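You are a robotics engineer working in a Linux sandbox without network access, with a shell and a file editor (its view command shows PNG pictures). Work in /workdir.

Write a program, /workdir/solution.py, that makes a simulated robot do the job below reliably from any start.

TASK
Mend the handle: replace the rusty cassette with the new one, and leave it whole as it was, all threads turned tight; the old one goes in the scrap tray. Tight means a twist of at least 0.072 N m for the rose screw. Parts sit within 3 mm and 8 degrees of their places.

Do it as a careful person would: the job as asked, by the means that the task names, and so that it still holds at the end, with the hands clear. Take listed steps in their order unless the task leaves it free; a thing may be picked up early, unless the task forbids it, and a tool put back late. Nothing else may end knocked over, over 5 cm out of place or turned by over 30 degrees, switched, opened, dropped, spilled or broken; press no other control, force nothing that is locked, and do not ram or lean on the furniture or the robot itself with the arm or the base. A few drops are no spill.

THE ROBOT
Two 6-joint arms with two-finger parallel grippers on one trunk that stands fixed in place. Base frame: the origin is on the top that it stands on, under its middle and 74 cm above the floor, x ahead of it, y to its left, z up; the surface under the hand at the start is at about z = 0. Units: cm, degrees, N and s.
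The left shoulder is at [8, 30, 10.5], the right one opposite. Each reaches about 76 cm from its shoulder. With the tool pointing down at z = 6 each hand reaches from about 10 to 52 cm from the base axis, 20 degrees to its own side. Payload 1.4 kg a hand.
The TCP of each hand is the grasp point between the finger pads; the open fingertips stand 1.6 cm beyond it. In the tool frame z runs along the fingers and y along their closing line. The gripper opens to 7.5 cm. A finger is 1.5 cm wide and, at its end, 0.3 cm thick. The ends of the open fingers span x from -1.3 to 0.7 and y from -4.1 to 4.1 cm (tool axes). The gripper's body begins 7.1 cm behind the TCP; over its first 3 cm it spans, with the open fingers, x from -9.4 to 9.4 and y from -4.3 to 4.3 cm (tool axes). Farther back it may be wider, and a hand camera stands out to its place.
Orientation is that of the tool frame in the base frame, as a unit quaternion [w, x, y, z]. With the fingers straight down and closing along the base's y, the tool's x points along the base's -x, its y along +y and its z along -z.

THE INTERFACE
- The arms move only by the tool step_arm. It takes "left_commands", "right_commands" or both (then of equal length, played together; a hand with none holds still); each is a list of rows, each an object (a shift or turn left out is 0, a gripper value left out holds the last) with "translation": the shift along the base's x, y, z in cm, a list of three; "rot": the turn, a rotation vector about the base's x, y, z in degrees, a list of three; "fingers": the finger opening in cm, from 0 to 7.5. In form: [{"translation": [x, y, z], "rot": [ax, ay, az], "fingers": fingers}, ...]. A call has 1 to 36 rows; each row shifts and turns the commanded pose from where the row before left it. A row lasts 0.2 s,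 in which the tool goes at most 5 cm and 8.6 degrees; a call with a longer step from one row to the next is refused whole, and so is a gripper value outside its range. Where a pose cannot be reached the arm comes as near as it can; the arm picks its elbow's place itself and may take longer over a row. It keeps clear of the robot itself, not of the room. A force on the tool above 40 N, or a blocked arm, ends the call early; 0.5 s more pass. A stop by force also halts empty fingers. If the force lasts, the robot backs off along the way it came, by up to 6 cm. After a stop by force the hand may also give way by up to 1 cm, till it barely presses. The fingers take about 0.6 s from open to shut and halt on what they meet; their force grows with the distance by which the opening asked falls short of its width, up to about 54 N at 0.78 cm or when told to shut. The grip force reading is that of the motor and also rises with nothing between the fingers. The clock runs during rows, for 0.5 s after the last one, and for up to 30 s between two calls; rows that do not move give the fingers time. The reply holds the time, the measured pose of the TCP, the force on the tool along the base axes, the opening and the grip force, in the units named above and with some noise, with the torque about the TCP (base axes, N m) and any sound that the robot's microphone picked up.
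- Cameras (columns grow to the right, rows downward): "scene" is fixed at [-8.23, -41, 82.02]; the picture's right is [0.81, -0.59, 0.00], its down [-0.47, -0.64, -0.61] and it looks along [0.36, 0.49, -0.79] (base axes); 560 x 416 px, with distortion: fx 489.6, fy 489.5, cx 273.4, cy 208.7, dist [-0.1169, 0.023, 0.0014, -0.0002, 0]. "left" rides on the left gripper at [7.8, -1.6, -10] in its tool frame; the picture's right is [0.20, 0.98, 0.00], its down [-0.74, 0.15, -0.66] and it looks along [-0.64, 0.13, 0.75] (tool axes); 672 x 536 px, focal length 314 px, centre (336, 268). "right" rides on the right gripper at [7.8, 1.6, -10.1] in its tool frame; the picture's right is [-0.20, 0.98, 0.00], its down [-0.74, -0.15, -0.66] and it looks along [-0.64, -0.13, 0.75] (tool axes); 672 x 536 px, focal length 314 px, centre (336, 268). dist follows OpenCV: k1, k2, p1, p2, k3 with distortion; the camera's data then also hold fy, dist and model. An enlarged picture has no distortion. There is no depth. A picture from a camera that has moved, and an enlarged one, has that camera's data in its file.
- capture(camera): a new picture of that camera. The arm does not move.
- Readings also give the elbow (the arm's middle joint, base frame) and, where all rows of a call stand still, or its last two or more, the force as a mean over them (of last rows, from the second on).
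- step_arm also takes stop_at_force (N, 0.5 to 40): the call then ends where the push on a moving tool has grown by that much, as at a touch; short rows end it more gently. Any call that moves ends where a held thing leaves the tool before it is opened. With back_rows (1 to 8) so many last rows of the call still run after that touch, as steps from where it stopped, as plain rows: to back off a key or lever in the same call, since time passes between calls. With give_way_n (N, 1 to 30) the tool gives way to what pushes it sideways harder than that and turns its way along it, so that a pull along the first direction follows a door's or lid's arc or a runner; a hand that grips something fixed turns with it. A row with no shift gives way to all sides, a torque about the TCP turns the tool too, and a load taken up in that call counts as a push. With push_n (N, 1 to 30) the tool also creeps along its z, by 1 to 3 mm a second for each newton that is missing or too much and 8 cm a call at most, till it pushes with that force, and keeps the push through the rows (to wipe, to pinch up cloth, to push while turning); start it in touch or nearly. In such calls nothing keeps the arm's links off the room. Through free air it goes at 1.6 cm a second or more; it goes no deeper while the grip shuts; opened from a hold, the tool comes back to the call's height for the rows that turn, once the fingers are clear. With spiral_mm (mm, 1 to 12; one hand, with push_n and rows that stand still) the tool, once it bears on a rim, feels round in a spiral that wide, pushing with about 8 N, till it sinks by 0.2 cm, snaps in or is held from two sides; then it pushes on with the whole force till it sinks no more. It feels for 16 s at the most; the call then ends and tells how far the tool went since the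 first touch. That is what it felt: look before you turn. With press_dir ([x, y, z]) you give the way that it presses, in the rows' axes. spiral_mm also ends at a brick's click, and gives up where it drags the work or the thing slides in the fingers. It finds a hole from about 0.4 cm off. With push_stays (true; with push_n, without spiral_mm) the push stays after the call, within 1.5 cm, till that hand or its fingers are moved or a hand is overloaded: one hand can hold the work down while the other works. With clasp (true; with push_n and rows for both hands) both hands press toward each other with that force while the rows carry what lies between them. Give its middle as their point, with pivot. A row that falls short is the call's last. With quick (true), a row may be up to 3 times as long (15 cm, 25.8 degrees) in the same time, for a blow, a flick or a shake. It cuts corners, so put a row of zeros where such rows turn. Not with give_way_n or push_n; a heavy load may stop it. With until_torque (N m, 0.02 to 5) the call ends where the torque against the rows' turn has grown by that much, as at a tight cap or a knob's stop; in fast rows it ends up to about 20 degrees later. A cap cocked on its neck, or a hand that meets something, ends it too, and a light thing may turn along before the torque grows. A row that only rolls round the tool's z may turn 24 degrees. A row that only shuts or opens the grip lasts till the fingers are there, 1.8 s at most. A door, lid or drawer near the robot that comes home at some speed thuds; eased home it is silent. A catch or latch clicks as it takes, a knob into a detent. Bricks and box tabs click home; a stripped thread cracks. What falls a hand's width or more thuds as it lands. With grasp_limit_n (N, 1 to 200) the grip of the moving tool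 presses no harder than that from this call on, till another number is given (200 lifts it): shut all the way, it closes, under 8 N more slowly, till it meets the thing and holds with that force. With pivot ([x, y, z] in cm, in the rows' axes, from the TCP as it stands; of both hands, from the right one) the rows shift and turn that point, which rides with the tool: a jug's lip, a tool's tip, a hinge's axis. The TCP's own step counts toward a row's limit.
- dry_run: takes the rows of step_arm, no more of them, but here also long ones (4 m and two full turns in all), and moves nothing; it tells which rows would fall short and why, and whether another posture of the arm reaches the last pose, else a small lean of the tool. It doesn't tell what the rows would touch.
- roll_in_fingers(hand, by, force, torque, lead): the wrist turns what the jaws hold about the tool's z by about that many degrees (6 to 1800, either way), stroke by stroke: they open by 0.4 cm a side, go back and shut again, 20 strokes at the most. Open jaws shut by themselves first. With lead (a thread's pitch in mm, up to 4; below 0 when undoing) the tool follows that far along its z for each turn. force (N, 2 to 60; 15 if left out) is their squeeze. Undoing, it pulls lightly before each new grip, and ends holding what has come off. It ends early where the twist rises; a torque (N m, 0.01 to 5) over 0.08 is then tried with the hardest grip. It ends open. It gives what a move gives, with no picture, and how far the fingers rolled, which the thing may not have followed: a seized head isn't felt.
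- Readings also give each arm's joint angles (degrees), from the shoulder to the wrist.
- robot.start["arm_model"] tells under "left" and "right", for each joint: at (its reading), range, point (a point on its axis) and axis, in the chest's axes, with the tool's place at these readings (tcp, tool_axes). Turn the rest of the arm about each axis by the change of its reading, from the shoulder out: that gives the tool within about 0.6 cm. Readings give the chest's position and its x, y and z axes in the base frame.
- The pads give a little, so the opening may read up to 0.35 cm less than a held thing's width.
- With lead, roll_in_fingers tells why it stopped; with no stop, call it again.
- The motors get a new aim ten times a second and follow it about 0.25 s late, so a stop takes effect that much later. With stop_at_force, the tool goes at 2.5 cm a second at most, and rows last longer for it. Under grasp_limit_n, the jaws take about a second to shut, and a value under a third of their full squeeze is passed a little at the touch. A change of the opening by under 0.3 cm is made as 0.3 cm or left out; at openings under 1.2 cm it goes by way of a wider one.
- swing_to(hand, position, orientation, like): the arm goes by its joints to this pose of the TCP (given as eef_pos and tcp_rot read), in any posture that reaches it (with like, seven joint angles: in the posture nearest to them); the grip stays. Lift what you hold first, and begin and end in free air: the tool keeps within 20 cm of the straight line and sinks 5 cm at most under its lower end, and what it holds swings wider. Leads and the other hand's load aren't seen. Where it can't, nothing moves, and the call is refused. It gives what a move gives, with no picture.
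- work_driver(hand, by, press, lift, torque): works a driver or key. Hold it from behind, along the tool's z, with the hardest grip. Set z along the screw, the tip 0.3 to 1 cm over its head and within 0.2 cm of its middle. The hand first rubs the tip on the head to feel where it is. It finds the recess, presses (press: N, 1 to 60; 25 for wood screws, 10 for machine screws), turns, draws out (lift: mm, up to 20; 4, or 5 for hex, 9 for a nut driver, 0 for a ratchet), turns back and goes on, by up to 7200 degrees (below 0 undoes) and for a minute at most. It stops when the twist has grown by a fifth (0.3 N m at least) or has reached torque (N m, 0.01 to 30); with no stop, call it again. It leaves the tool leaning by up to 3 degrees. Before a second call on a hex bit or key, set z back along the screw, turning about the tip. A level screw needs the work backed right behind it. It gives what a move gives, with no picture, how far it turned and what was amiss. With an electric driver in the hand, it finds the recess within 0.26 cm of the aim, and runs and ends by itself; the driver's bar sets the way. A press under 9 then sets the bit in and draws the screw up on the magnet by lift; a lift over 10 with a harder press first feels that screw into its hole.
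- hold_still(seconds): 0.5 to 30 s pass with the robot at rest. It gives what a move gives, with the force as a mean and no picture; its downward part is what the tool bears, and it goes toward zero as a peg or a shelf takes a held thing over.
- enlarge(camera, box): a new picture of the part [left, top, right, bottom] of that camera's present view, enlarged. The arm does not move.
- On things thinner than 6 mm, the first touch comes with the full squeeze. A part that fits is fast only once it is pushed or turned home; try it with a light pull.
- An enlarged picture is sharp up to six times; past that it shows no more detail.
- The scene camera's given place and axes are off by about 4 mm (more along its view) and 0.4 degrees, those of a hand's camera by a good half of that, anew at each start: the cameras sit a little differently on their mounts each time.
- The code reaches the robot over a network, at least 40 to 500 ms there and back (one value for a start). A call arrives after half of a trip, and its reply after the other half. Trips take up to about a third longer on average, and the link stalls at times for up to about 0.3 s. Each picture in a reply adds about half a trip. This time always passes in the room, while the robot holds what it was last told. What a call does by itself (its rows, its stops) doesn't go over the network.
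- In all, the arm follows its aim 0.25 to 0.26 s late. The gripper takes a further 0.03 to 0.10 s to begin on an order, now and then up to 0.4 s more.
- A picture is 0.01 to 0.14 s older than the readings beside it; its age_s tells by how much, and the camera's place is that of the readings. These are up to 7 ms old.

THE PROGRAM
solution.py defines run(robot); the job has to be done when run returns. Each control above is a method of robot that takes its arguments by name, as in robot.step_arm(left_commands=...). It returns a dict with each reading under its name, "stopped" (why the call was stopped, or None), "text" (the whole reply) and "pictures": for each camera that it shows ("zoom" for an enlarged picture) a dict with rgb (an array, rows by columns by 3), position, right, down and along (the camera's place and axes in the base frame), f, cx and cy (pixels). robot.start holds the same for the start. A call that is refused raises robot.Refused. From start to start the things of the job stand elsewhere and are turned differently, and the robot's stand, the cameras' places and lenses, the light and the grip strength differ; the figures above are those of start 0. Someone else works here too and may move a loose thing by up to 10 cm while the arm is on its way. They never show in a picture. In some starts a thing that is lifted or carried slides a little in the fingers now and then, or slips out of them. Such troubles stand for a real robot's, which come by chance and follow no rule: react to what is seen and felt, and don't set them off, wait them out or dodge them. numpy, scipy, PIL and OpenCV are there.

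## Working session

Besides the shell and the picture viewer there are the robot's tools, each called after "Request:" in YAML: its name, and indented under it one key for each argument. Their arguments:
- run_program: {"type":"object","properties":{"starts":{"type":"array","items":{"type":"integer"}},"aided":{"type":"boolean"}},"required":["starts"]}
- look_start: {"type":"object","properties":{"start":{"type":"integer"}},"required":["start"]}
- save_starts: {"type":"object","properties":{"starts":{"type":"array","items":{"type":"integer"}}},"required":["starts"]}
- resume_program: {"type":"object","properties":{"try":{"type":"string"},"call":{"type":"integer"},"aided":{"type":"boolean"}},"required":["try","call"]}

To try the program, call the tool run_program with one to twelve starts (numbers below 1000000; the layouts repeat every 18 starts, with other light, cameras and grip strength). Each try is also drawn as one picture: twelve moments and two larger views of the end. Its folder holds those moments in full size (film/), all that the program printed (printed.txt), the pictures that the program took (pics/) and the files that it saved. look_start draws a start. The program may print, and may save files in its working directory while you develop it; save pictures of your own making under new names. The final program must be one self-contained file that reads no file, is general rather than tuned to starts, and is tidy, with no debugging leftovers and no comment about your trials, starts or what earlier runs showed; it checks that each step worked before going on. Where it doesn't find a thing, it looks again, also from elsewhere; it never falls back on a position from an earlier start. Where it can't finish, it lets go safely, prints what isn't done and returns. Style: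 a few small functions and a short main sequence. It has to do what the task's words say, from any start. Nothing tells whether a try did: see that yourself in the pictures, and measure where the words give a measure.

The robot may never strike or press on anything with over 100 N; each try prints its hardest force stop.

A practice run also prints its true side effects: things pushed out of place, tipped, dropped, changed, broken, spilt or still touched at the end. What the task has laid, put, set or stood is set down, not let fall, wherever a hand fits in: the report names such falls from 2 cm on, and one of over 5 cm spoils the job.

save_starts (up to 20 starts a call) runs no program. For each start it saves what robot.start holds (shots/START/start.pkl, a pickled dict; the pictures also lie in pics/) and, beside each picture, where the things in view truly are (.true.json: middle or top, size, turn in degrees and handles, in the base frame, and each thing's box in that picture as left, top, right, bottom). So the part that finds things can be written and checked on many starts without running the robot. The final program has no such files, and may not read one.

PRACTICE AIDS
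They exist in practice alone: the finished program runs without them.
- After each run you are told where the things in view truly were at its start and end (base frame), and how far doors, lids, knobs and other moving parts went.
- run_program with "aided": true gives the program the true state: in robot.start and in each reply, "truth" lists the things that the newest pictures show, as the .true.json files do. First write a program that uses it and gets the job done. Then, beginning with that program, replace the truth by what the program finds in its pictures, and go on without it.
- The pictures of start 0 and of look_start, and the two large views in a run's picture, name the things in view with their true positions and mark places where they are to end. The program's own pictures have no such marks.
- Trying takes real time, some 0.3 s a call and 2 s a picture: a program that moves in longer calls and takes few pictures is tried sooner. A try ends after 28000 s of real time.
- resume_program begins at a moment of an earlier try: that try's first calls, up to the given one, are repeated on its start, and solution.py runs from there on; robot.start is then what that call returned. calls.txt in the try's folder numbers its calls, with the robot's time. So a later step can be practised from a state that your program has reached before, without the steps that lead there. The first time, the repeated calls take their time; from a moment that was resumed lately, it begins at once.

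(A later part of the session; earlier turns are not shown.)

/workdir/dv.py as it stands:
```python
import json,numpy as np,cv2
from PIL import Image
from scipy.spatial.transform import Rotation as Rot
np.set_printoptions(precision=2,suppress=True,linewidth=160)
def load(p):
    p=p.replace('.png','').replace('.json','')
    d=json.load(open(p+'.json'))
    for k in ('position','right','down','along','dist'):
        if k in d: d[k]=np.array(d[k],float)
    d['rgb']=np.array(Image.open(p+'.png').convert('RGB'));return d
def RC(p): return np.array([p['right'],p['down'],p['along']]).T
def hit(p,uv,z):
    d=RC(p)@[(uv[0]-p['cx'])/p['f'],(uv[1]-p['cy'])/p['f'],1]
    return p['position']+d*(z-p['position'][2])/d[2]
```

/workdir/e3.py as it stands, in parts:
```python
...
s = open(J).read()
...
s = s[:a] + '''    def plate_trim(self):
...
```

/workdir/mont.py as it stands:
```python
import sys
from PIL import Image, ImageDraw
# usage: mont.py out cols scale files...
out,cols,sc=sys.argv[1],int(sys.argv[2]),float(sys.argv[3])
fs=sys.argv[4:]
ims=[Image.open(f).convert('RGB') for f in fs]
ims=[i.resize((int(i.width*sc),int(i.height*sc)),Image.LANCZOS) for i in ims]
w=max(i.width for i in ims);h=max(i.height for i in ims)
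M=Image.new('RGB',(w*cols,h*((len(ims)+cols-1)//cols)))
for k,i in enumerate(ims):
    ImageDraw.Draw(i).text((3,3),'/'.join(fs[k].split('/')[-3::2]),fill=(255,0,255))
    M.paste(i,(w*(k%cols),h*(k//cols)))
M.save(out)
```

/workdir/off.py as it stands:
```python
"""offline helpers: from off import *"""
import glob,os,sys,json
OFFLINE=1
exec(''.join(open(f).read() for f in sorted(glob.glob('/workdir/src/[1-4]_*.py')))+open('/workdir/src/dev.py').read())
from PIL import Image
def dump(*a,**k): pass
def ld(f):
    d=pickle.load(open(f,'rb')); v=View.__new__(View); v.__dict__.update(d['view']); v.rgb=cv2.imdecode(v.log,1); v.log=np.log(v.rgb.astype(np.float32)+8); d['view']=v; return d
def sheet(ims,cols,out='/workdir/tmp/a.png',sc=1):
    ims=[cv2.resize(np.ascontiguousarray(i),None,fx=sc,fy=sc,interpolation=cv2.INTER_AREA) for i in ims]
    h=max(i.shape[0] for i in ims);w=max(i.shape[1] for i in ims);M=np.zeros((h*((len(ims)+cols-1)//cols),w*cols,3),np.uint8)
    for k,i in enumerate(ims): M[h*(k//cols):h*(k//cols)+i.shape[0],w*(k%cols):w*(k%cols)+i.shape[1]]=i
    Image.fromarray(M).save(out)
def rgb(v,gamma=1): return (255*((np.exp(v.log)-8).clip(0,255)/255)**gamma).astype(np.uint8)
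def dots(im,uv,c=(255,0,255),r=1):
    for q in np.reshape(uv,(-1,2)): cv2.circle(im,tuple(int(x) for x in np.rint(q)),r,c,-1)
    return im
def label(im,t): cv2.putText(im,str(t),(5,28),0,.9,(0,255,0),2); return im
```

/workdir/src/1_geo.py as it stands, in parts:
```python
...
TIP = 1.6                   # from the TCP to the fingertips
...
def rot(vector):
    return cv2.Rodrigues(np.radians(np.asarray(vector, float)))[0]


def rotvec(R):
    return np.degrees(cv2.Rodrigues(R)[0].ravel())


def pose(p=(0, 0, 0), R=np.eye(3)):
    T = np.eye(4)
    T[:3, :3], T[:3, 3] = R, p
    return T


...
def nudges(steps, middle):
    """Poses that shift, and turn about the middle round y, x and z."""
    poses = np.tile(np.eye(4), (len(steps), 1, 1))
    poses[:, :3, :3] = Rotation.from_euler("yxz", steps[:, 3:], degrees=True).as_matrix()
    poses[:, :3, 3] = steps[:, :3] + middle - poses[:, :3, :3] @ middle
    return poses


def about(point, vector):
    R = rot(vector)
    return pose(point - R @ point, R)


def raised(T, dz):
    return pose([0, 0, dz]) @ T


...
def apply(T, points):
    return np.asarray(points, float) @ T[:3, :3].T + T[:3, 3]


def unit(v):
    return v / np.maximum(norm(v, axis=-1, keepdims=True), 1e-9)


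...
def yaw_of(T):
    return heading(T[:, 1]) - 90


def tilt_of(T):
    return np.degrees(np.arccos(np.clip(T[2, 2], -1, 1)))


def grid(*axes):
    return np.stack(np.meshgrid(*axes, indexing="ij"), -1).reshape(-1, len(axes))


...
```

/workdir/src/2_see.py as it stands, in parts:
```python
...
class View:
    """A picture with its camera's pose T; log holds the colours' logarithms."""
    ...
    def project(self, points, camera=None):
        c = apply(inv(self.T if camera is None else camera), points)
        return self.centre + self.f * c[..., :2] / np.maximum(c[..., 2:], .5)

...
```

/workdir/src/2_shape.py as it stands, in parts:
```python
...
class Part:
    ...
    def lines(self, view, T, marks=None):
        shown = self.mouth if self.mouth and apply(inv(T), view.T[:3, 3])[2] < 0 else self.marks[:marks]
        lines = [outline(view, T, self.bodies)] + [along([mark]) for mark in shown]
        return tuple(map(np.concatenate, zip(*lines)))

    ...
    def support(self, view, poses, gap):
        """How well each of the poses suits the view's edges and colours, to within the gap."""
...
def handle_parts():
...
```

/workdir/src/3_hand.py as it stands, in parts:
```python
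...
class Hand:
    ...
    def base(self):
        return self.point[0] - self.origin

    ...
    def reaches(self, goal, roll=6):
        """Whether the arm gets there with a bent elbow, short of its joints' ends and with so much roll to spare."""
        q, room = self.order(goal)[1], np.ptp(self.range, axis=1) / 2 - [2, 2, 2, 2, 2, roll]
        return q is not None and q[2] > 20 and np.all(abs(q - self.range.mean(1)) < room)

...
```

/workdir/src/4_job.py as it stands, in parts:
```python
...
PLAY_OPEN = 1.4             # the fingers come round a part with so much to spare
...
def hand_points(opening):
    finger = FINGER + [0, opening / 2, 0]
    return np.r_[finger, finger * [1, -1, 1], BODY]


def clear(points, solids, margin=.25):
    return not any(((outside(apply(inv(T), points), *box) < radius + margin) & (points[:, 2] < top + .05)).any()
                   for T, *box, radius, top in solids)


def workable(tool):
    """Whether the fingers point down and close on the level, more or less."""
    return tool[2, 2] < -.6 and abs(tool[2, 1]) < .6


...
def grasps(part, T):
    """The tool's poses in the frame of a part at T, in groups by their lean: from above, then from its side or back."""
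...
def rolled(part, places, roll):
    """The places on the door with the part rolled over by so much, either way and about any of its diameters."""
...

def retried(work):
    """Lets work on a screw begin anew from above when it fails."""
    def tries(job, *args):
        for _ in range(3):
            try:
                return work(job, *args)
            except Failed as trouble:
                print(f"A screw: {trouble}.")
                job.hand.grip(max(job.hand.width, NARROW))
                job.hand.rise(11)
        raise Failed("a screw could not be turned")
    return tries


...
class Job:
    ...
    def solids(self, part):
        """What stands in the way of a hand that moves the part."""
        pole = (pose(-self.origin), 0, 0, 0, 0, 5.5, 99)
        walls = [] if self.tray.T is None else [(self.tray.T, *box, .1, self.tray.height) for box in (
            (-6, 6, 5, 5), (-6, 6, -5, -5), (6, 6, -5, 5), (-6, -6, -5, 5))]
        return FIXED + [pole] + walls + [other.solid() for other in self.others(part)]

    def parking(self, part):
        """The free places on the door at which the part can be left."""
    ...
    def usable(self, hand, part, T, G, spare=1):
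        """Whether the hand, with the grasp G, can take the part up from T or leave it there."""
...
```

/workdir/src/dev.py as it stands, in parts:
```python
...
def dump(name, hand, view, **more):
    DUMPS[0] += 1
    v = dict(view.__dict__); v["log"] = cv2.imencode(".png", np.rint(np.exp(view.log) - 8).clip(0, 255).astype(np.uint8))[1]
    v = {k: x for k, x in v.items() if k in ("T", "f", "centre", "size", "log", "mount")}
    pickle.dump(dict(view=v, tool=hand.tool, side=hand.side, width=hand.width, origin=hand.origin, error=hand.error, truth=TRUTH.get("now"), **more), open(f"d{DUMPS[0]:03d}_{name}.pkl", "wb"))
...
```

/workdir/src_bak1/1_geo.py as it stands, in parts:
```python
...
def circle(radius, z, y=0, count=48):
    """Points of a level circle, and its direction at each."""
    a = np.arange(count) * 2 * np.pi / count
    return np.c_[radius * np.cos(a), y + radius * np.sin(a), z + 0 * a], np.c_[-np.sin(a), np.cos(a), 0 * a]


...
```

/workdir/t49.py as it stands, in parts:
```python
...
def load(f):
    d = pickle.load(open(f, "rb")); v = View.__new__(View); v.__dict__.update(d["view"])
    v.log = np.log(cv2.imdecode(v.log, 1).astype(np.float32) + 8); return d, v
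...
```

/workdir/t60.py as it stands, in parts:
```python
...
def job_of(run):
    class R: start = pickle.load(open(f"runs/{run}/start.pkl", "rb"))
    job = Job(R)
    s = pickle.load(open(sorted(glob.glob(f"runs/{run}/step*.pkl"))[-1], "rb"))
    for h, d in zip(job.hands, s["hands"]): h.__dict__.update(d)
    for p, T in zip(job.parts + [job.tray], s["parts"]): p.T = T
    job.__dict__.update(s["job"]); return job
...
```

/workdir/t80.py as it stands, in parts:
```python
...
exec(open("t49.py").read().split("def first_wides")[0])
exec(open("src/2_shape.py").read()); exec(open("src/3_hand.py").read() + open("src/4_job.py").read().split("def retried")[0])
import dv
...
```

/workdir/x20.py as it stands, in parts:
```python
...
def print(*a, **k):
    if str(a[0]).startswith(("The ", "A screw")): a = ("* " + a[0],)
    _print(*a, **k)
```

```bash
cd /workdir; export OMP_NUM_THREADS=1; cat > t84.py <<'E'
import sys
exec(open("t49.py").read().split("def first_wides")[0])
import dv
np.set_printoptions(precision=2, suppress=True, linewidth=200)
parts = {p.name: p for p in handle_parts()}
S6 = grid(np.arange(-.6, .7, .3), [0], np.arange(0, 2.1, .2), range(-44, 45, 4), [0], [0])
S6 = np.r_[np.zeros((1, 6)), S6]
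SL = nudges(S6, np.array([0, 0, 1.2]))
data = pickle.load(open("tmp/held.pkl", "rb"))
d0 = pickle.load(open("runs/121_start343/d024_held.pkl", "rb"))
k, res = int(sys.argv[1]), []
data = [o for i, o in enumerate(data) if o["part"] != "plate" or i % 6 == 0]
for o in data[k::2]:
    p = parts[o["part"]]; v = View(dv.load(o["wide"])); v.T = o["cam"]
    held = inv(o["tool"]) @ o["T"]; poses = o["tool"] @ SL @ held
    t = time.time(); s = p.support(v, poses, float(sys.argv[2])); t = time.time() - t
    b = s.argmax()
    res.append((o["f"][5:], o["part"], s[0], s[b], S6[b][[0, 2, 3]], None if o["found"] is None else np.r_[(inv(o["tool"]) @ o["found"] - held)[[0, 2], 3], rotvec((inv(o["tool"]) @ o["found"] @ inv(held))[:3, :3])[1]], o["width"], t))
pickle.dump(res, open(f"tmp/r{k}.pkl", "wb"))
E
cat > t85.py <<'E'
import pickle, numpy as np
np.set_printoptions(precision=2, suppress=True, linewidth=200)
res = sum((pickle.load(open(f"tmp/r{k}.pkl", "rb")) for k in (0, 1)), [])
print("time", np.mean([r[-1] for r in res]))
for part in sorted({r[1] for r in res}):
    rs = sorted([r for r in res if r[1] == part], key=lambda r: r[2] - r[3])
    print(part, len(rs), "nominal", np.percentile([r[2] for r in rs], [2, 10, 50, 90]), "gain", np.percentile([r[3] - r[2] for r in rs], [50, 90, 97]))
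    for r in rs[:12 if part == "lever" else 7]: print("   ", r[0][:22], round(r[2], 2), round(r[3], 2), r[4], r[5], round(r[6], 2))
E
time (python3 t84.py 0 .25 & python3 t84.py 1 .25; wait); python3 t85.py
```

```text
time 0.07665367965101098
cover 319 nominal [0.41 0.77 1.07 1.19] gain [0.02 0.19 0.29]
    098_start280/d049_held 0.43 1.23 [ 0.   0.8 -4. ] [-0.11  0.79 -3.6 ] 5.35
    118_start6/d013_held.p 0.19 0.88 [ 0.3  0.6 16. ] [ 0.5   0.7  16.15] 5.35
    091_start248/d014_held 0.85 1.22 [0.  0.4 0. ] [0.22 0.02 0.17] 5.4
    114_start330/d062_held 0.29 0.65 [-0.6  0.4 -4. ] None 5.58
    110_start286/d017_held 0.94 1.3 [0.  0.4 0. ] [0.13 0.13 0.3 ] 5.32
    094_start267/d053_held 0.87 1.22 [-0.3  0.  -4. ] [-0.13 -0.14 -0.45] 5.34
    119_start0/d044_held.p 0.55 0.87 [-0.3  1.  -4. ] None 5.4
lever 338 nominal [0.27 0.33 0.42 0.49] gain [0.03 0.07 0.12]
    127_start368/x525 0.18 0.54 [ 0.6  2.  28. ] None 2.02
    114_start325/d011_held 0.14 0.48 [0. 1. 8.] [ 0.71  0.32 20.48] 2.0
    127_start368/x538 0.18 0.51 [ 0.6  2.  28. ] None 2.02
    110_start287/d011_held 0.23 0.5 [-0.3  2.   0. ] [0.26 0.39 6.16] 2.0
    120_start0/d027_held.p 0.41 0.66 [0. 0. 4.] [0.05 0.11 6.12] 2.13
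    127_start368/x562 0.1 0.25 [  0.3   1.4 -44. ] None 2.02
    119_start4/d221_held.p 0.37 0.5 [-0.6  1.   0. ] [-0.    0.4   5.94] 2.01
    120_start3/d037_held.p 0.25 0.38 [ 0.3  0.8 -4. ] [0.24 0.   0.28] 2.03
    120_start3/d038_held.p 0.28 0.41 [ -0.6   1.4 -12. ] [-0.    0.01  0.15] 2.03
    121_start335/d011_held 0.36 0.48 [-0.3  1.2 -4. ] [-0.01  0.01 -5.75] 2.02
    127_start368/x550 0.28 0.39 [  0.    1.6 -16. ] None 2.02
    128_start368/d011_held 0.4 0.51 [-0.6  1.8 -8. ] [-0.12  0.   -0.12] 2.02
new cassette 166 nominal [0.87 1.04 1.19 1.3 ] gain [0.01 0.18 0.26]
    125_start4/d024_held.p 0.43 1.25 [-0.3  1.2 -4. ] [-0.05  0.81  0.11] 4.74
    112_start320/d033_held 0.63 1.2 [-0.3  0.   0. ] [-0.31 -0.04 -0.43] 4.77
    091_start241/d028_held 0.74 1.18 [0.3 0.  0. ] [0.21 0.07 0.38] 4.74
    098_start279/d027_held 0.93 1.28 [ -0.3   0.4 -20. ] [ -0.23   0.07 -13.04] 4.75
    126_start351/d030_held 0.94 1.27 [ -0.3   0.4 -20. ] [ -0.16   0.05 -12.5 ] 4.74
    114_start333/d025_held 0.88 1.14 [  0.    0.2 -16. ] [ -0.     0.1  -12.26] 4.74
    118_start9/d034_held.p 1.03 1.28 [  0.    0.4 -16. ] [ -0.02   0.15 -11.86] 4.74
plate 256 nominal [0.48 0.56 0.71 0.85] gain [0.02 0.1  0.17]
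    125_start10/d111_held. 0.51 0.84 [0.3 0.  0. ] [0.19 0.12 0.32] 4.88
    123_start9/d038_held.p 0.54 0.83 [-0.3  0.2 -4. ] [-0.16 -0.03 -0.09] 4.84
    094_start269/d033_held 0.6 0.85 [  0.    0.6 -16. ] [ 0.14  0.04 -0.05] 4.86
    121_start339/d046_held 0.35 0.57 [  0.3   0.  -12. ] [ 0.3  -0.3  -3.81] 4.88
    126_start350/d033_held 0.67 0.88 [ 0.   0.4 -8. ] [ 0.13  0.03 -0.21] 4.87
    110_start293/d046_held 0.6 0.81 [ 0.   0.4 -4. ] [0.06 0.17 3.15] 4.85
    110_start288/d030_held 0.47 0.66 [  0.    0.4 -16. ] [-0.09  0.1  -7.82] 4.85
rusty cassette 7 nominal [0.71 0.83 1.15 1.21] gain [0.02 0.23 0.35]
    091_start242/d046_held 0.68 1.08 [ 0.   0.4 -4. ] [0.15 0.11 0.12] 4.74
    114_start323/d020_held 0.92 1.04 [ 0.   0.2 -4. ] [ 0.14 -0.02 -0.03] 4.75
    099_start287/d027_held 1.17 1.23 [-0.3  0.4 -8. ] [-0.05 -0.03  0.04] 4.75
    121_start341/d025_held 1.15 1.18 [ 0.  0. -4.] [ 0.05 -0.06 -0.15] 4.75
    094_start269/d020_held 1.22 1.23 [ 0.  0. -4.] [-0.03 -0.02  0.07] 4.74
    093_start251/d020_held 1.2 1.2 [0. 0. 0.] [-0.03 -0.    0.09] 4.76
    121_start334/d028_held 0.98 0.98 [0. 0. 0.] [ 0.07 -0.08  0.12] 4.73
real	0m51.410s
user	1m33.912s
sys	0m3.582s
```

```bash
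cd /workdir; export OMP_NUM_THREADS=1; cat > t86.py <<'E'
import sys
exec(open("t49.py").read().split("def first_wides")[0])
exec(open("src/3_hand.py").read() + open("src/4_job.py").read().split("def retried")[0])
import dv
np.set_printoptions(precision=2, suppress=True, linewidth=200)
parts = {p.name: p for p in handle_parts()}
P = [(0, 0, 0)] + list(product((-.25, 0, .25), np.arange(0, 2.1, .15), range(-45, 46, 3)))
FAR = np.array([about(np.array([0, 0, 1.2]), [0, tip, 0]) @ pose([x, 0, out]) for x, out, tip in P])
data = pickle.load(open("tmp/held.pkl", "rb"))
data = [o for i, o in enumerate(data) if o["part"] != "plate" or i % 4 == 0 or o["found"] is None]
k, res = int(sys.argv[1]), []
for o in data[k::2]:
    p = parts[o["part"]]; v = View(dv.load(o["wide"])); v.T = o["cam"]
    A = o["T"] if o["found"] is None else o["found"]
    held = inv(o["tool"]) @ A; poses = o["tool"] @ FAR @ held
    s = p.support(v, poses, .25); b = s.argmax()
    res.append((o["f"][5:], o["part"], s[0], s[b], np.array(P[b]), o["found"] is None, o["width"], 0))
    if s[b] > s[0] + .17:
        im = (255 * (dv.load(o["wide"])["rgb"] / 255) ** .55).astype("uint8").copy(); im = cv2.resize(im, None, fx=2, fy=2)
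        for T, c in ((A, (0, 0, 255)), (poses[b], (0, 255, 0))):
            for q in v.project(apply(T, p.lines(v, T)[0]))[::2]: cv2.circle(im, tuple(int(2 * x + .5) for x in q), 1, c, -1)
        im = im[200:860, 400:900].copy(); cv2.putText(im, o["f"][5:23] + f" {s[b] - s[0]:.2f}", (5, 640), 0, 1, (255, 0, 255), 2)
        cv2.imwrite(f"tmp/far_{o['f'][5:].replace('/', '_')[:22]}.png", im[..., ::-1])
pickle.dump(res, open(f"tmp/r{k}.pkl", "wb"))
E
rm -f tmp/far_*; time (python3 t86.py 0 & python3 t86.py 1; wait); python3 t85.py; ls tmp/far_* | wc -l; python3 mont.py tmp/m.png 6 .6 $(ls tmp/far_* | head -18)
```

```text
time 0.0
cover 319 nominal [0.42 0.85 1.13 1.23] gain [0.01 0.05 0.2 ]
    114_start330/d062_held 0.29 0.63 [ -0.25   0.6  -15.  ] True 5.58
    119_start0/d044_held.p 0.55 0.88 [ 0.    0.45 -3.  ] True 5.4
    114_start330/d071_held 0.41 0.73 [ -0.25   1.05 -24.  ] False 5.58
    114_start330/d061_held 0.29 0.57 [-0.25  0.    0.  ] True 5.58
    117_start7/d040_held.p 0.41 0.66 [ -0.25   1.05 -24.  ] False 5.38
    114_start330/d060_held 0.35 0.59 [-0.25  0.    0.  ] True 5.61
    117_start7/d039_held.p 0.45 0.66 [ -0.25   0.9  -24.  ] False 5.38
lever 338 nominal [0.28 0.35 0.44 0.51] gain [0.02 0.05 0.09]
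    127_start368/x525 0.18 0.55 [-0.25  1.95 30.  ] True 2.02
    127_start368/x538 0.18 0.51 [-0.25  2.1  27.  ] True 2.02
    120_start3/d037_held.p 0.27 0.41 [ 0.25  0.6  -3.  ] False 2.03
    120_start3/d038_held.p 0.28 0.41 [ -0.25   1.5  -15.  ] False 2.03
    112_start310/d046_held 0.23 0.36 [ 0.   1.5 -3. ] False 2.02
    127_start368/x550 0.28 0.4 [  0.25   2.1  -18.  ] True 2.02
    126_start346/d057_held 0.32 0.44 [  0.25   2.1  -21.  ] False 2.02
    127_start368/x562 0.1 0.22 [-0.25  2.1  -6.  ] True 2.02
    106_start291/d011_held 0.38 0.48 [ -0.25   1.95 -15.  ] False 2.01
    094_start269/d010_held 0.43 0.53 [ 0.25  0.15 -3.  ] False 2.02
    120_start3/d039_held.p 0.35 0.44 [ -0.25   1.5  -12.  ] False 2.03
    112_start319/d044_held 0.27 0.36 [-0.25  0.   -3.  ] False 2.03
new cassette 166 nominal [1.17 1.18 1.25 1.35] gain [0.   0.   0.01]
    114_start333/d026_held 1.39 1.41 [ 0.  0. -3.] False 4.74
    112_start315/d026_held 1.35 1.37 [ 0.  0. -3.] False 4.75
    094_start266/d035_held 1.34 1.35 [-0.25  0.45 -6.  ] False 4.75
    091_start243/d028_held 1.4 1.41 [-0.25  0.45 -9.  ] False 4.75
    098_start279/d028_held 1.39 1.4 [ 0.  0. -3.] False 4.75
    114_start333/d025_held 1.26 1.27 [ 0.  0. -3.] False 4.74
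    099_start297/d033_held 1.39 1.4 [ 0.  0. -3.] False 4.75
plate 394 nominal [0.49 0.57 0.73 0.89] gain [0.01 0.04 0.07]
    126_start356/d018_held 0.36 0.55 [-0.25  0.45 36.  ] False 4.86
    092_start248/d033_held 0.54 0.66 [  0.25   0.9  -36.  ] False 4.84
    125_start4/d061_held.p -0.05 0.05 [  0.     0.15 -45.  ] True 4.95
    124_start12/d024_held. 0.7 0.79 [  0.     0.75 -15.  ] False 4.86
    123_start12/d114_held. 0.74 0.82 [  0.    0.6 -15. ] False 4.86
    123_start12/d082_held. 0.72 0.81 [  0.    0.9 -18. ] False 4.86
    123_start12/d098_held. 0.73 0.81 [  0.    0.6 -12. ] False 4.86
rusty cassette 7 nominal [1.   1.04 1.17 1.22] gain [0.01 0.02 0.02]
    094_start269/d020_held 1.23 1.25 [ 0.  0. -3.] False 4.74
    121_start341/d025_held 1.17 1.19 [ 0.  0. -3.] False 4.75
    099_start287/d027_held 1.22 1.23 [ 0.  0. -3.] False 4.75
    093_start251/d020_held 1.21 1.21 [ 0.  0. -3.] False 4.76
    091_start242/d046_held 1.08 1.08 [ 0.  0. -3.] False 4.74
    114_start323/d020_held 1.11 1.11 [0 0 0] False 4.75
    121_start334/d028_held 0.99 0.99 [0 0 0] False 4.73
19
real	0m59.632s
user	1m52.061s
sys	0m3.890s
```

View /workdir/tmp/m.png

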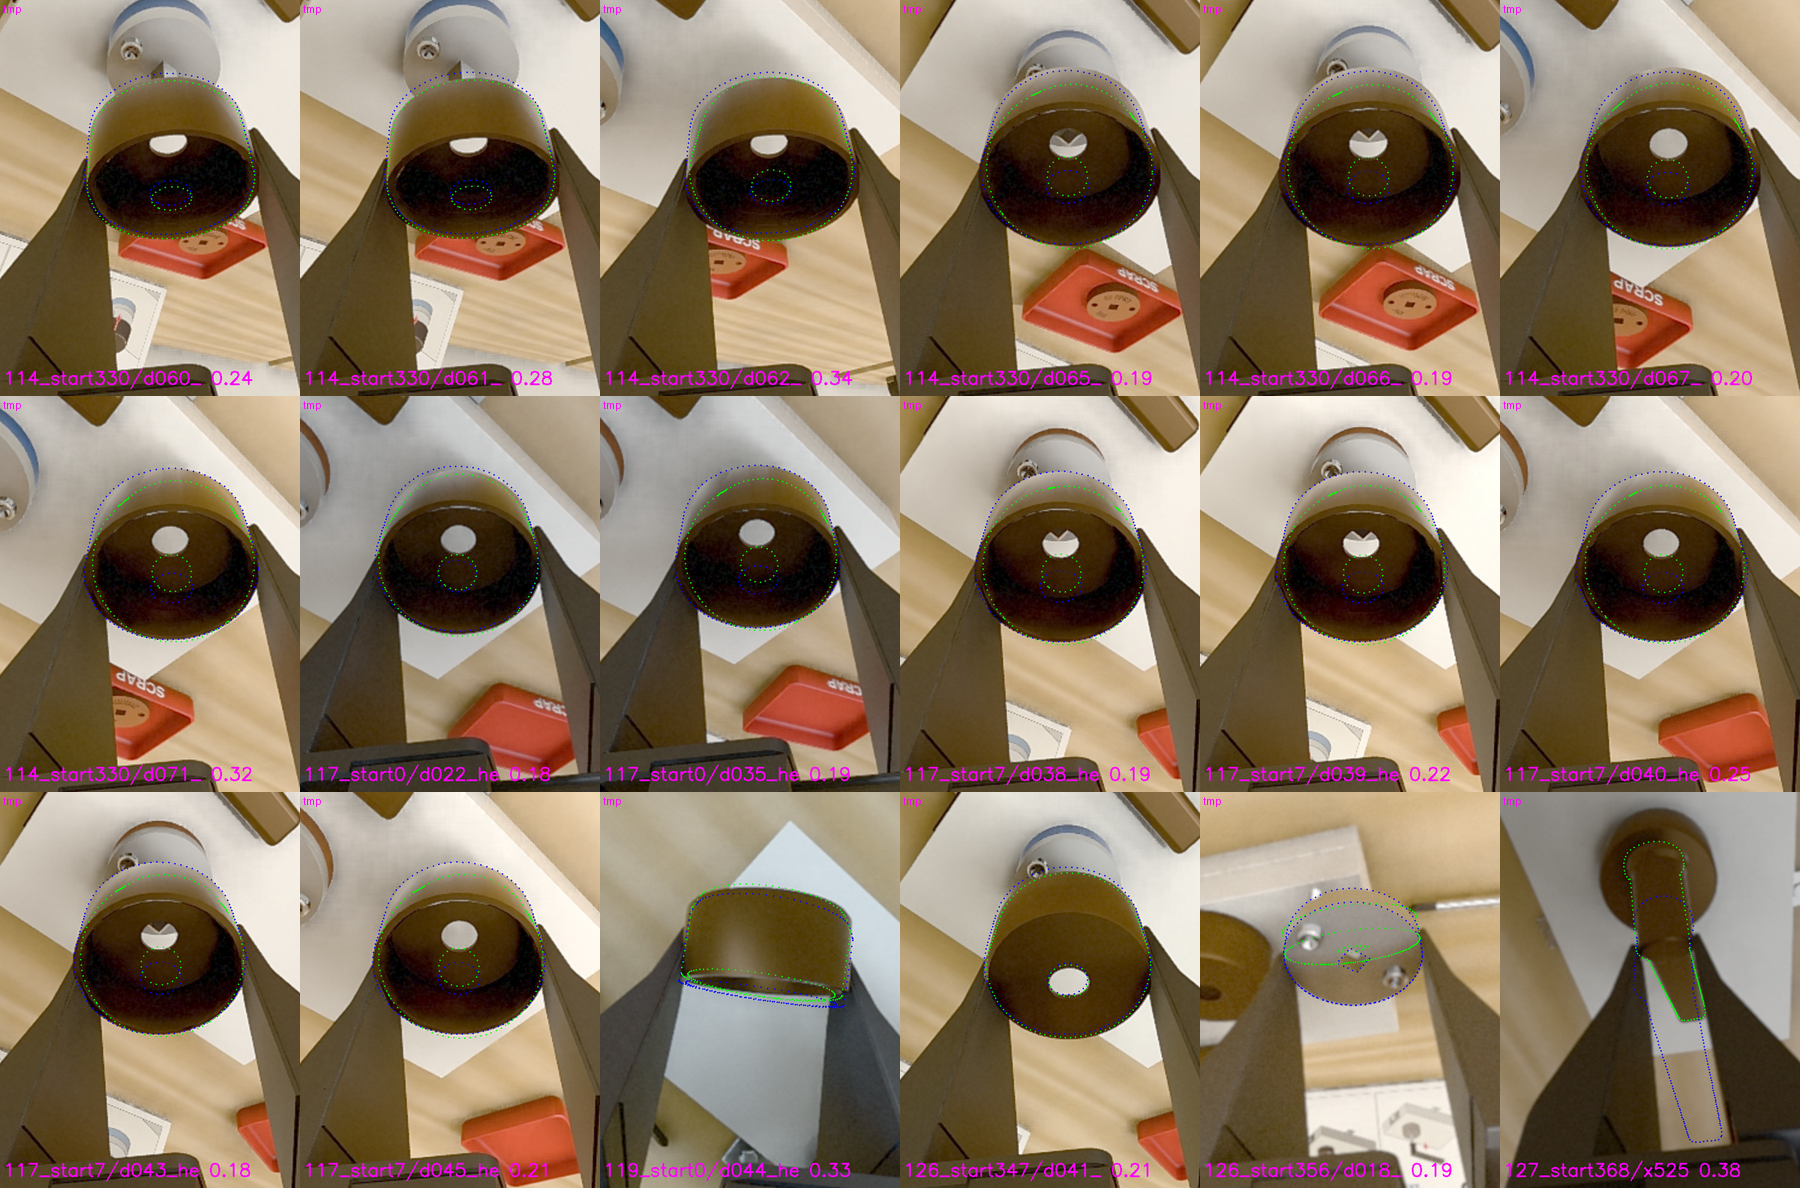

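```bash
cd /workdir; cat fake.py | head -50; grep -ln "choose_grasp\|choose_place" t*.py x*.py | tail -8; ls x*.py; cat x20.py | head -50
```

```text
from off import *
import io,contextlib
def truth_of(s):
    T={}
    for f in glob.glob(f'shots/{s}/pics/*.true.json'):
        for t in json.load(open(f))['things']:
            if 'centre' in t: T[t['name']]=t
    if 'new cassette' not in T: T['new cassette']=dict(name='new cassette',centre=[30,-33,.5],yaw=40,foot_top_z=[0,1])
    return list(T.values())
class Fake:
    Refused=RuntimeError
    def __init__(s,n):
        s.start=pickle.load(open(f'shots/{n}/start.pkl','rb')); s.start['truth']=truth_of(n)
        s.h={k:Hand(s,k) for k in('left','right')}; s.T={k:h.read.copy() for k,h in s.h.items()}; s.w=dict(left=7.5,right=7.5); s.t=0; s.bad=0; s.q={k:h.q for k,h in s.h.items()}
    def step_arm(s,left_commands,right_commands,**o):
        stop=None
        for k,rows in(('left',left_commands),('right',right_commands)):
            for r in rows:
                t,v=np.array(r.get('translation',[0,0,0.])),np.array(r.get('rot',[0,0,0.]))
                pure=norm(t)==0 and norm(v)>0 and abs(abs(unit(v)@s.T[k][:3,2])-1)<1e-4
                assert norm(t)<=5 and norm(v)<=(25.8 if o.get('quick') else 8.6),(t,v)
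                s.T[k]=pose(s.T[k][:3,3]+t,rot(v)@s.T[k][:3,:3])
                if 'fingers' in r:
                    s.w[k]=r['fingers']
                    if r['fingers']==0:
                        f=sys._getframe()
                        while f and 'part' not in f.f_locals: f=f.f_back
                        s.w[k]=2*f.f_locals['part'].radius if f else .77
                if norm(t)+norm(v)>0:
                    q=s.h[k].joints(s.T[k]); h=s.h[k]
                    if q is None or min((q-h.range[:,0]).min(),(h.range[:,1]-q).min())<-1: s.bad+=1; print('      BAD',k,s.T[k][:3,3],q)
                    else: s.q[k]=q
                if o.get('stop_at_force')==4 and s.T[k][2,3]<PLATE_TOP+TIP and norm(t)>0: stop='touch'; break
        s.t+=.2*len(rows)+.9
        r=dict(stopped=stop,time_s=s.t,text='')
        for k in s.T:
            x,y,z,w=Rotation.from_matrix(s.T[k][:3,:3]).as_quat(); q=s.q[k]
            r.update({k+'_tcp_rot':[w,x,y,z],k+'_eef_pos':s.T[k][:3,3],k+'_joint angles':[*q[:2],0,*q[2:]],k+'_grip_width':s.w[k],k+'_force':[0,0,0],k+'_moment':[0,0,0]})
        return r
def sd(self,first=False): self.origin[:]=spindle(); return True
Hand.sight_door=sd; Hand.sight_tip=lambda *a:True; Hand.zoom=Hand.look=lambda *a:None
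def find(job,part): part.T=true_pose(part.name,TRUTH['start'])
def survey(job):
    job.origin=spindle()
    for h in job.hands: h.origin=job.origin
Job.find=find; Job.survey=survey; Job.heads=lambda *a:np.zeros((2,3)); Job.check_tray=Job.snap_home=lambda *a:None
import off; off.screws=lambda *a,**k:None
Job.tighten=Job.undo=lambda *a:None
Job.locate=Job.see_held=lambda *a:None
for n in map(int,sys.argv[1:]):
t60.py
x1.py
x10.py
x11.py
x12.py
x13.py
x14.py
x15.py
x16.py
x17.py
x18.py
x19.py
x2.py
x20.py
x21.py
x3.py
x4.py
x5.py
x6.py
x7.py
x8.py
x9.py
import random
def _lift(self):
    hand = self.hand
    self.see_held(self.plate)
    seen = hand.tool @ self.held
    push = [PUSH * random.choice((1, 1, 1, 0, -1)) for _ in range(2)] if STATE.get("cycle") else [PUSH, PUSH]
    print("LIFT", push)
    goal = flat(*seen[:3, 3], 180 * round(yaw_of(seen) / 180)) @ pose([*push, .22]) @ inv(self.held)
    hand.move(goal); hand.turn_to(goal); hand.move(raised(goal, 1.2), speed=.65)
Job.lift_screws = _lift
def _run(robot):
    robot = Spy(robot); job = Job(robot); STATE["job"] = job
    job.survey(); job.find(job.new); job.find(job.tray); random.seed(int(job.origin.sum() * 1e4))
    job.park(job.lever); job.park(job.cover); job.undo(SCREWS[0]); job.undo(SCREWS[1]); job.park(job.plate)
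    job.scrap(job.rusty); job.mount(job.new); job.mount_plate()
    for STATE["cycle"] in range(1, 4):
        job.park(job.plate); job.mount_plate()
_print = print
def print(*a, **k):
    if str(a[0]).startswith(("The ", "A screw")): a = ("* " + a[0],)
    _print(*a, **k)
```

```bash
cd /workdir; export OMP_NUM_THREADS=1; cat t60.py; cat x18.py | head -50; P=runs/127_start368/pics; python3 mont.py tmp/m.png 3 .9 $P/595_right.png $P/755_right.png $P/760_zoom.png
```

```text
# is there a plan for the last found pose of a run?
import sys, glob, pickle, re, time
OFFLINE = 1
exec("".join(open(f"src/{n}.py").read() for n in ("1_geo", "2_see", "2_shape", "3_hand", "4_job")))
np.set_printoptions(precision=1, suppress=True, linewidth=200)
def job_of(run):
    class R: start = pickle.load(open(f"runs/{run}/start.pkl", "rb"))
    job = Job(R)
    s = pickle.load(open(sorted(glob.glob(f"runs/{run}/step*.pkl"))[-1], "rb"))
    for h, d in zip(job.hands, s["hands"]): h.__dict__.update(d)
    for p, T in zip(job.parts + [job.tray], s["parts"]): p.T = T
    job.__dict__.update(s["job"]); return job
if __name__ == "__main__":
  for run in sys.argv[1:]:
    job = job_of(run)
    fs = sorted(glob.glob(f"runs/{run}/d*_locate.pkl"), key=lambda f: int(re.search(r"/d(\d+)", f)[1]))
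    d = next(d for d in (pickle.load(open(f, "rb")) for f in fs[::-1]) if d["found"] is not None)
    part = next(p for p in job.parts if p.name == d["part"]); part.T = d["found"]; t = time.time()
    try:
        hand, G = job.choose_grasp(part, part.mounted()); job.hand, job.held = hand, inv(G)
        place = job.choose_place(part, part.mounted())
        print(run, part.name, part.T[:3, 3], round(tilt_of(part.T)), "->", hand.side, apply(G, [0, 0, TIP]), "tool tilt", round(180 - tilt_of(part.T @ G)), "to", place[:3, 3], round(tilt_of(place)), round(time.time() - t))
    except Failed as e: print(run, part.T[:3, 3], round(tilt_of(part.T)), e)
SEED = 1
def _run(robot):
    robot = Spy(robot); job = Job(robot); STATE["job"] = job
    job.survey(); job.find(job.new); job.find(job.tray)
    for round in range(3):
        for step, part in [(job.park, job.lever), (job.mount, job.lever)]:
            arm(job); step(part); print("DONE", part.name)
_print = print
def print(*a, **k):
    if str(a[0]).startswith("The "): a = ("* " + a[0],)
    _print(*a, **k)
```

View /workdir/tmp/m.png

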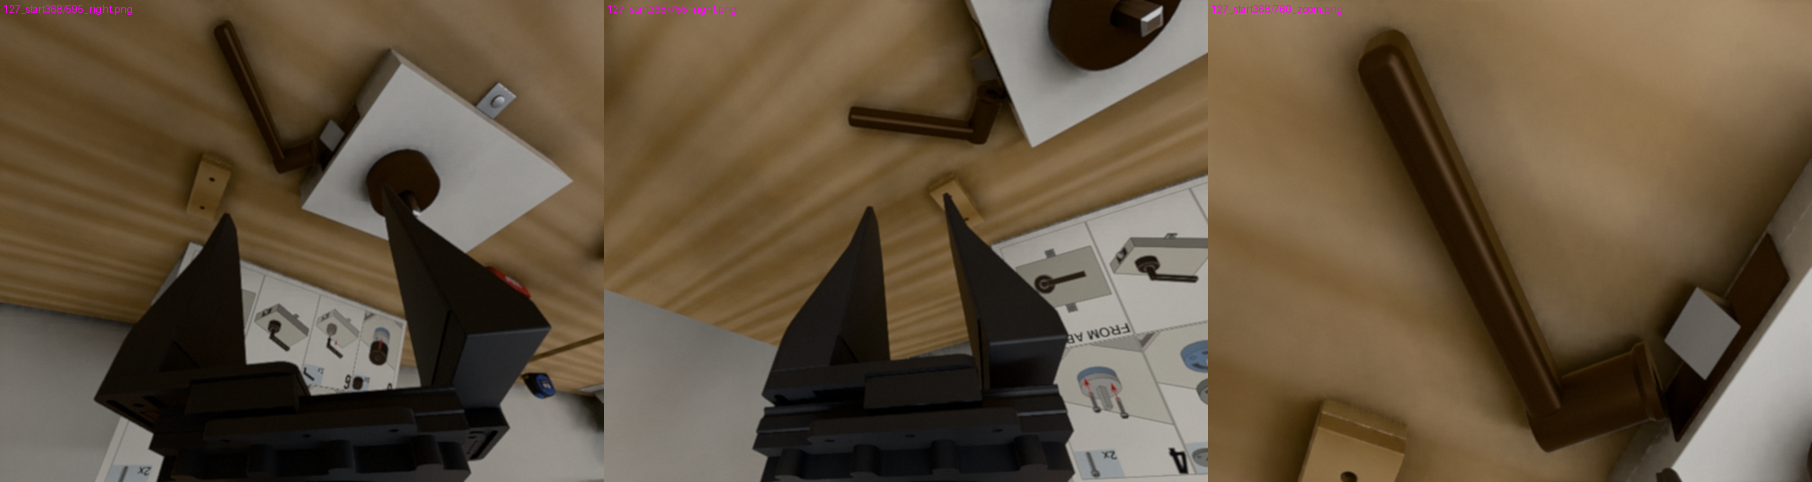

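```bash
cd /workdir; export OMP_NUM_THREADS=1; cat > t87.py <<'E'
from t60 import *
job = job_of("128_start368"); part = job.lever
def side_pose(mid, bar, way):
    y = rot([0, 0, bar])[:, 0]; z = rot([0, 0, bar + 90 * way])[:, 0]
    R = np.c_[np.cross(y, z), y, z]; return pose(np.r_[mid, 1.0] - R @ [0, 4.93, 2], R)
part.T = side_pose([.2, -11.8], 227, 1); print(part.T)
print([ (p.name, p.T[:3,3]) for p in job.parts])
for group in grasps(part, part.T):
    ok = [(h.side, apply(G, [0, 0, TIP]), round(yaw_of(part.T @ G)), round(180 - tilt_of(part.T @ G)), G, h) for h, G in product(job.hands, group) if workable(part.T @ G) and job.usable(h, part, part.T, G)]
    for o in ok:
        G, h = o[-2:]
        for roll in (70, 90, 180):
            for place in rolled(part, job.parking(part), roll):
                tool = place @ G
                if workable(tool):
                    farther = pose(np.r_[unit(tool[:2, 3] - h.base[:2]), 0]) @ tool
                    print(o[:4], roll, place[:3, 3], "tool", tool[:3, 3], round(yaw_of(tool)), "clear", clear(apply(tool, hand_points(2 + PLAY_OPEN)), job.solids(part), .3), "reach", h.reaches(tool, 9), h.reaches(raised(farther, 3), 9))
E
python3 t87.py | cut -c1-200 | head -70
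```

```text
[[ 0.  -0.7  0.7  2.1]
 [ 0.  -0.7 -0.7 -6.8]
 [ 1.   0.   0.   1. ]
 [ 0.   0.   0.   1. ]]
[('lever', array([ 2.1, -6.8,  1. ])), ('cover', array([-0.1,  0.1,  3.4])), ('plate', array([-0.1, -0.1,  4.5])), ('rusty cassette', array([11.2, 30.4,  0.1])), ('new cassette', array([0. , 0. , 3.5]
('right', array([-0.3,  4.5,  3.3]), 47, 0) 70 [-2.5 -8.   3.3] tool [-5.2 -3.5  5.6] -90 clear True reach False False
('right', array([-0.3,  4.5,  3.3]), 47, 0) 70 [ 8.7 -8.   3.3] tool [ 6.  -3.5  5.6] -90 clear True reach False False
('right', array([-0.3,  4.5,  3.3]), 47, 0) 90 [-2.3 -8.   4.3] tool [-5.6 -3.5  5.7] -90 clear True reach False False
('right', array([-0.3,  4.5,  3.3]), 47, 0) 90 [ 8.9 -8.   4.3] tool [ 5.6 -3.5  5.7] -90 clear True reach False False
('right', array([-0.3,  7.5,  3.3]), 47, 0) 70 [-2.5 -8.   3.3] tool [-5.2 -0.5  5.6] -90 clear False reach False False
('right', array([-0.3,  7.5,  3.3]), 47, 0) 70 [ 8.7 -8.   3.3] tool [ 6.  -0.5  5.6] -90 clear True reach False False
('right', array([-0.3,  7.5,  3.3]), 47, 0) 90 [-2.3 -8.   4.3] tool [-5.6 -0.5  5.7] -90 clear True reach False False
('right', array([-0.3,  7.5,  3.3]), 47, 0) 90 [ 8.9 -8.   4.3] tool [ 5.6 -0.5  5.7] -90 clear True reach False False
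('right', array([-0.3,  4.4,  3.3]), 47, 14) 70 [-2.5 -8.   3.3] tool [-5.2 -3.2  5.6] -90 clear False reach False False
('right', array([-0.3,  4.4,  3.3]), 47, 14) 70 [ 8.7 -8.   3.3] tool [ 6.  -3.2  5.6] -90 clear True reach False False
('right', array([-0.3,  4.4,  3.3]), 47, 14) 90 [-2.3 -8.   4.3] tool [-5.6 -3.2  5.6] -90 clear True reach False False
('right', array([-0.3,  4.4,  3.3]), 47, 14) 90 [ 8.9 -8.   4.3] tool [ 5.6 -3.2  5.6] -90 clear True reach False False
('right', array([-0.3,  7.4,  3.3]), 47, 14) 70 [-2.5 -8.   3.3] tool [-5.2 -0.2  5.6] -90 clear False reach False False
('right', array([-0.3,  7.4,  3.3]), 47, 14) 70 [ 8.7 -8.   3.3] tool [ 6.  -0.2  5.6] -90 clear True reach False False
('right', array([-0.3,  7.4,  3.3]), 47, 14) 90 [-2.3 -8.   4.3] tool [-5.6 -0.2  5.6] -90 clear True reach False False
('right', array([-0.3,  7.4,  3.3]), 47, 14) 90 [ 8.9 -8.   4.3] tool [ 5.6 -0.2  5.6] -90 clear True reach False False
('left', array([-0.3,  4.6,  3.3]), -133, 28) 70 [-2.5 -8.   3.3] tool [-5.2 -4.1  5.5] 90 clear True reach False False
('left', array([-0.3,  4.6,  3.3]), -133, 28) 70 [ 8.7 -8.   3.3] tool [ 6.  -4.1  5.5] 90 clear True reach False False
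('left', array([-0.3,  4.6,  3.3]), -133, 28) 90 [-2.3 -8.   4.3] tool [-5.6 -4.1  5.5] 90 clear True reach False False
('left', array([-0.3,  4.6,  3.3]), -133, 28) 90 [ 8.9 -8.   4.3] tool [ 5.6 -4.1  5.5] 90 clear True reach False False
('right', array([-0.3,  4.4,  3.3]), 47, 28) 70 [-2.5 -8.   3.3] tool [-5.2 -2.9  5.5] -90 clear False reach False False
('right', array([-0.3,  4.4,  3.3]), 47, 28) 70 [ 8.7 -8.   3.3] tool [ 6.  -2.9  5.5] -90 clear True reach False False
('right', array([-0.3,  4.4,  3.3]), 47, 28) 90 [-2.3 -8.   4.3] tool [-5.6 -2.9  5.5] -90 clear True reach False False
('right', array([-0.3,  4.4,  3.3]), 47, 28) 90 [ 8.9 -8.   4.3] tool [ 5.6 -2.9  5.5] -90 clear True reach False False
('right', array([-0.3,  7.4,  3.3]), 47, 28) 70 [-2.5 -8.   3.3] tool [-5.2  0.1  5.5] -90 clear False reach False False
('right', array([-0.3,  7.4,  3.3]), 47, 28) 70 [ 8.7 -8.   3.3] tool [6.  0.1 5.5] -90 clear True reach False False
('right', array([-0.3,  7.4,  3.3]), 47, 28) 90 [-2.3 -8.   4.3] tool [-5.6  0.1  5.5] -90 clear False reach False False
('right', array([-0.3,  7.4,  3.3]), 47, 28) 90 [ 8.9 -8.   4.3] tool [5.6 0.1 5.5] -90 clear True reach False False
```

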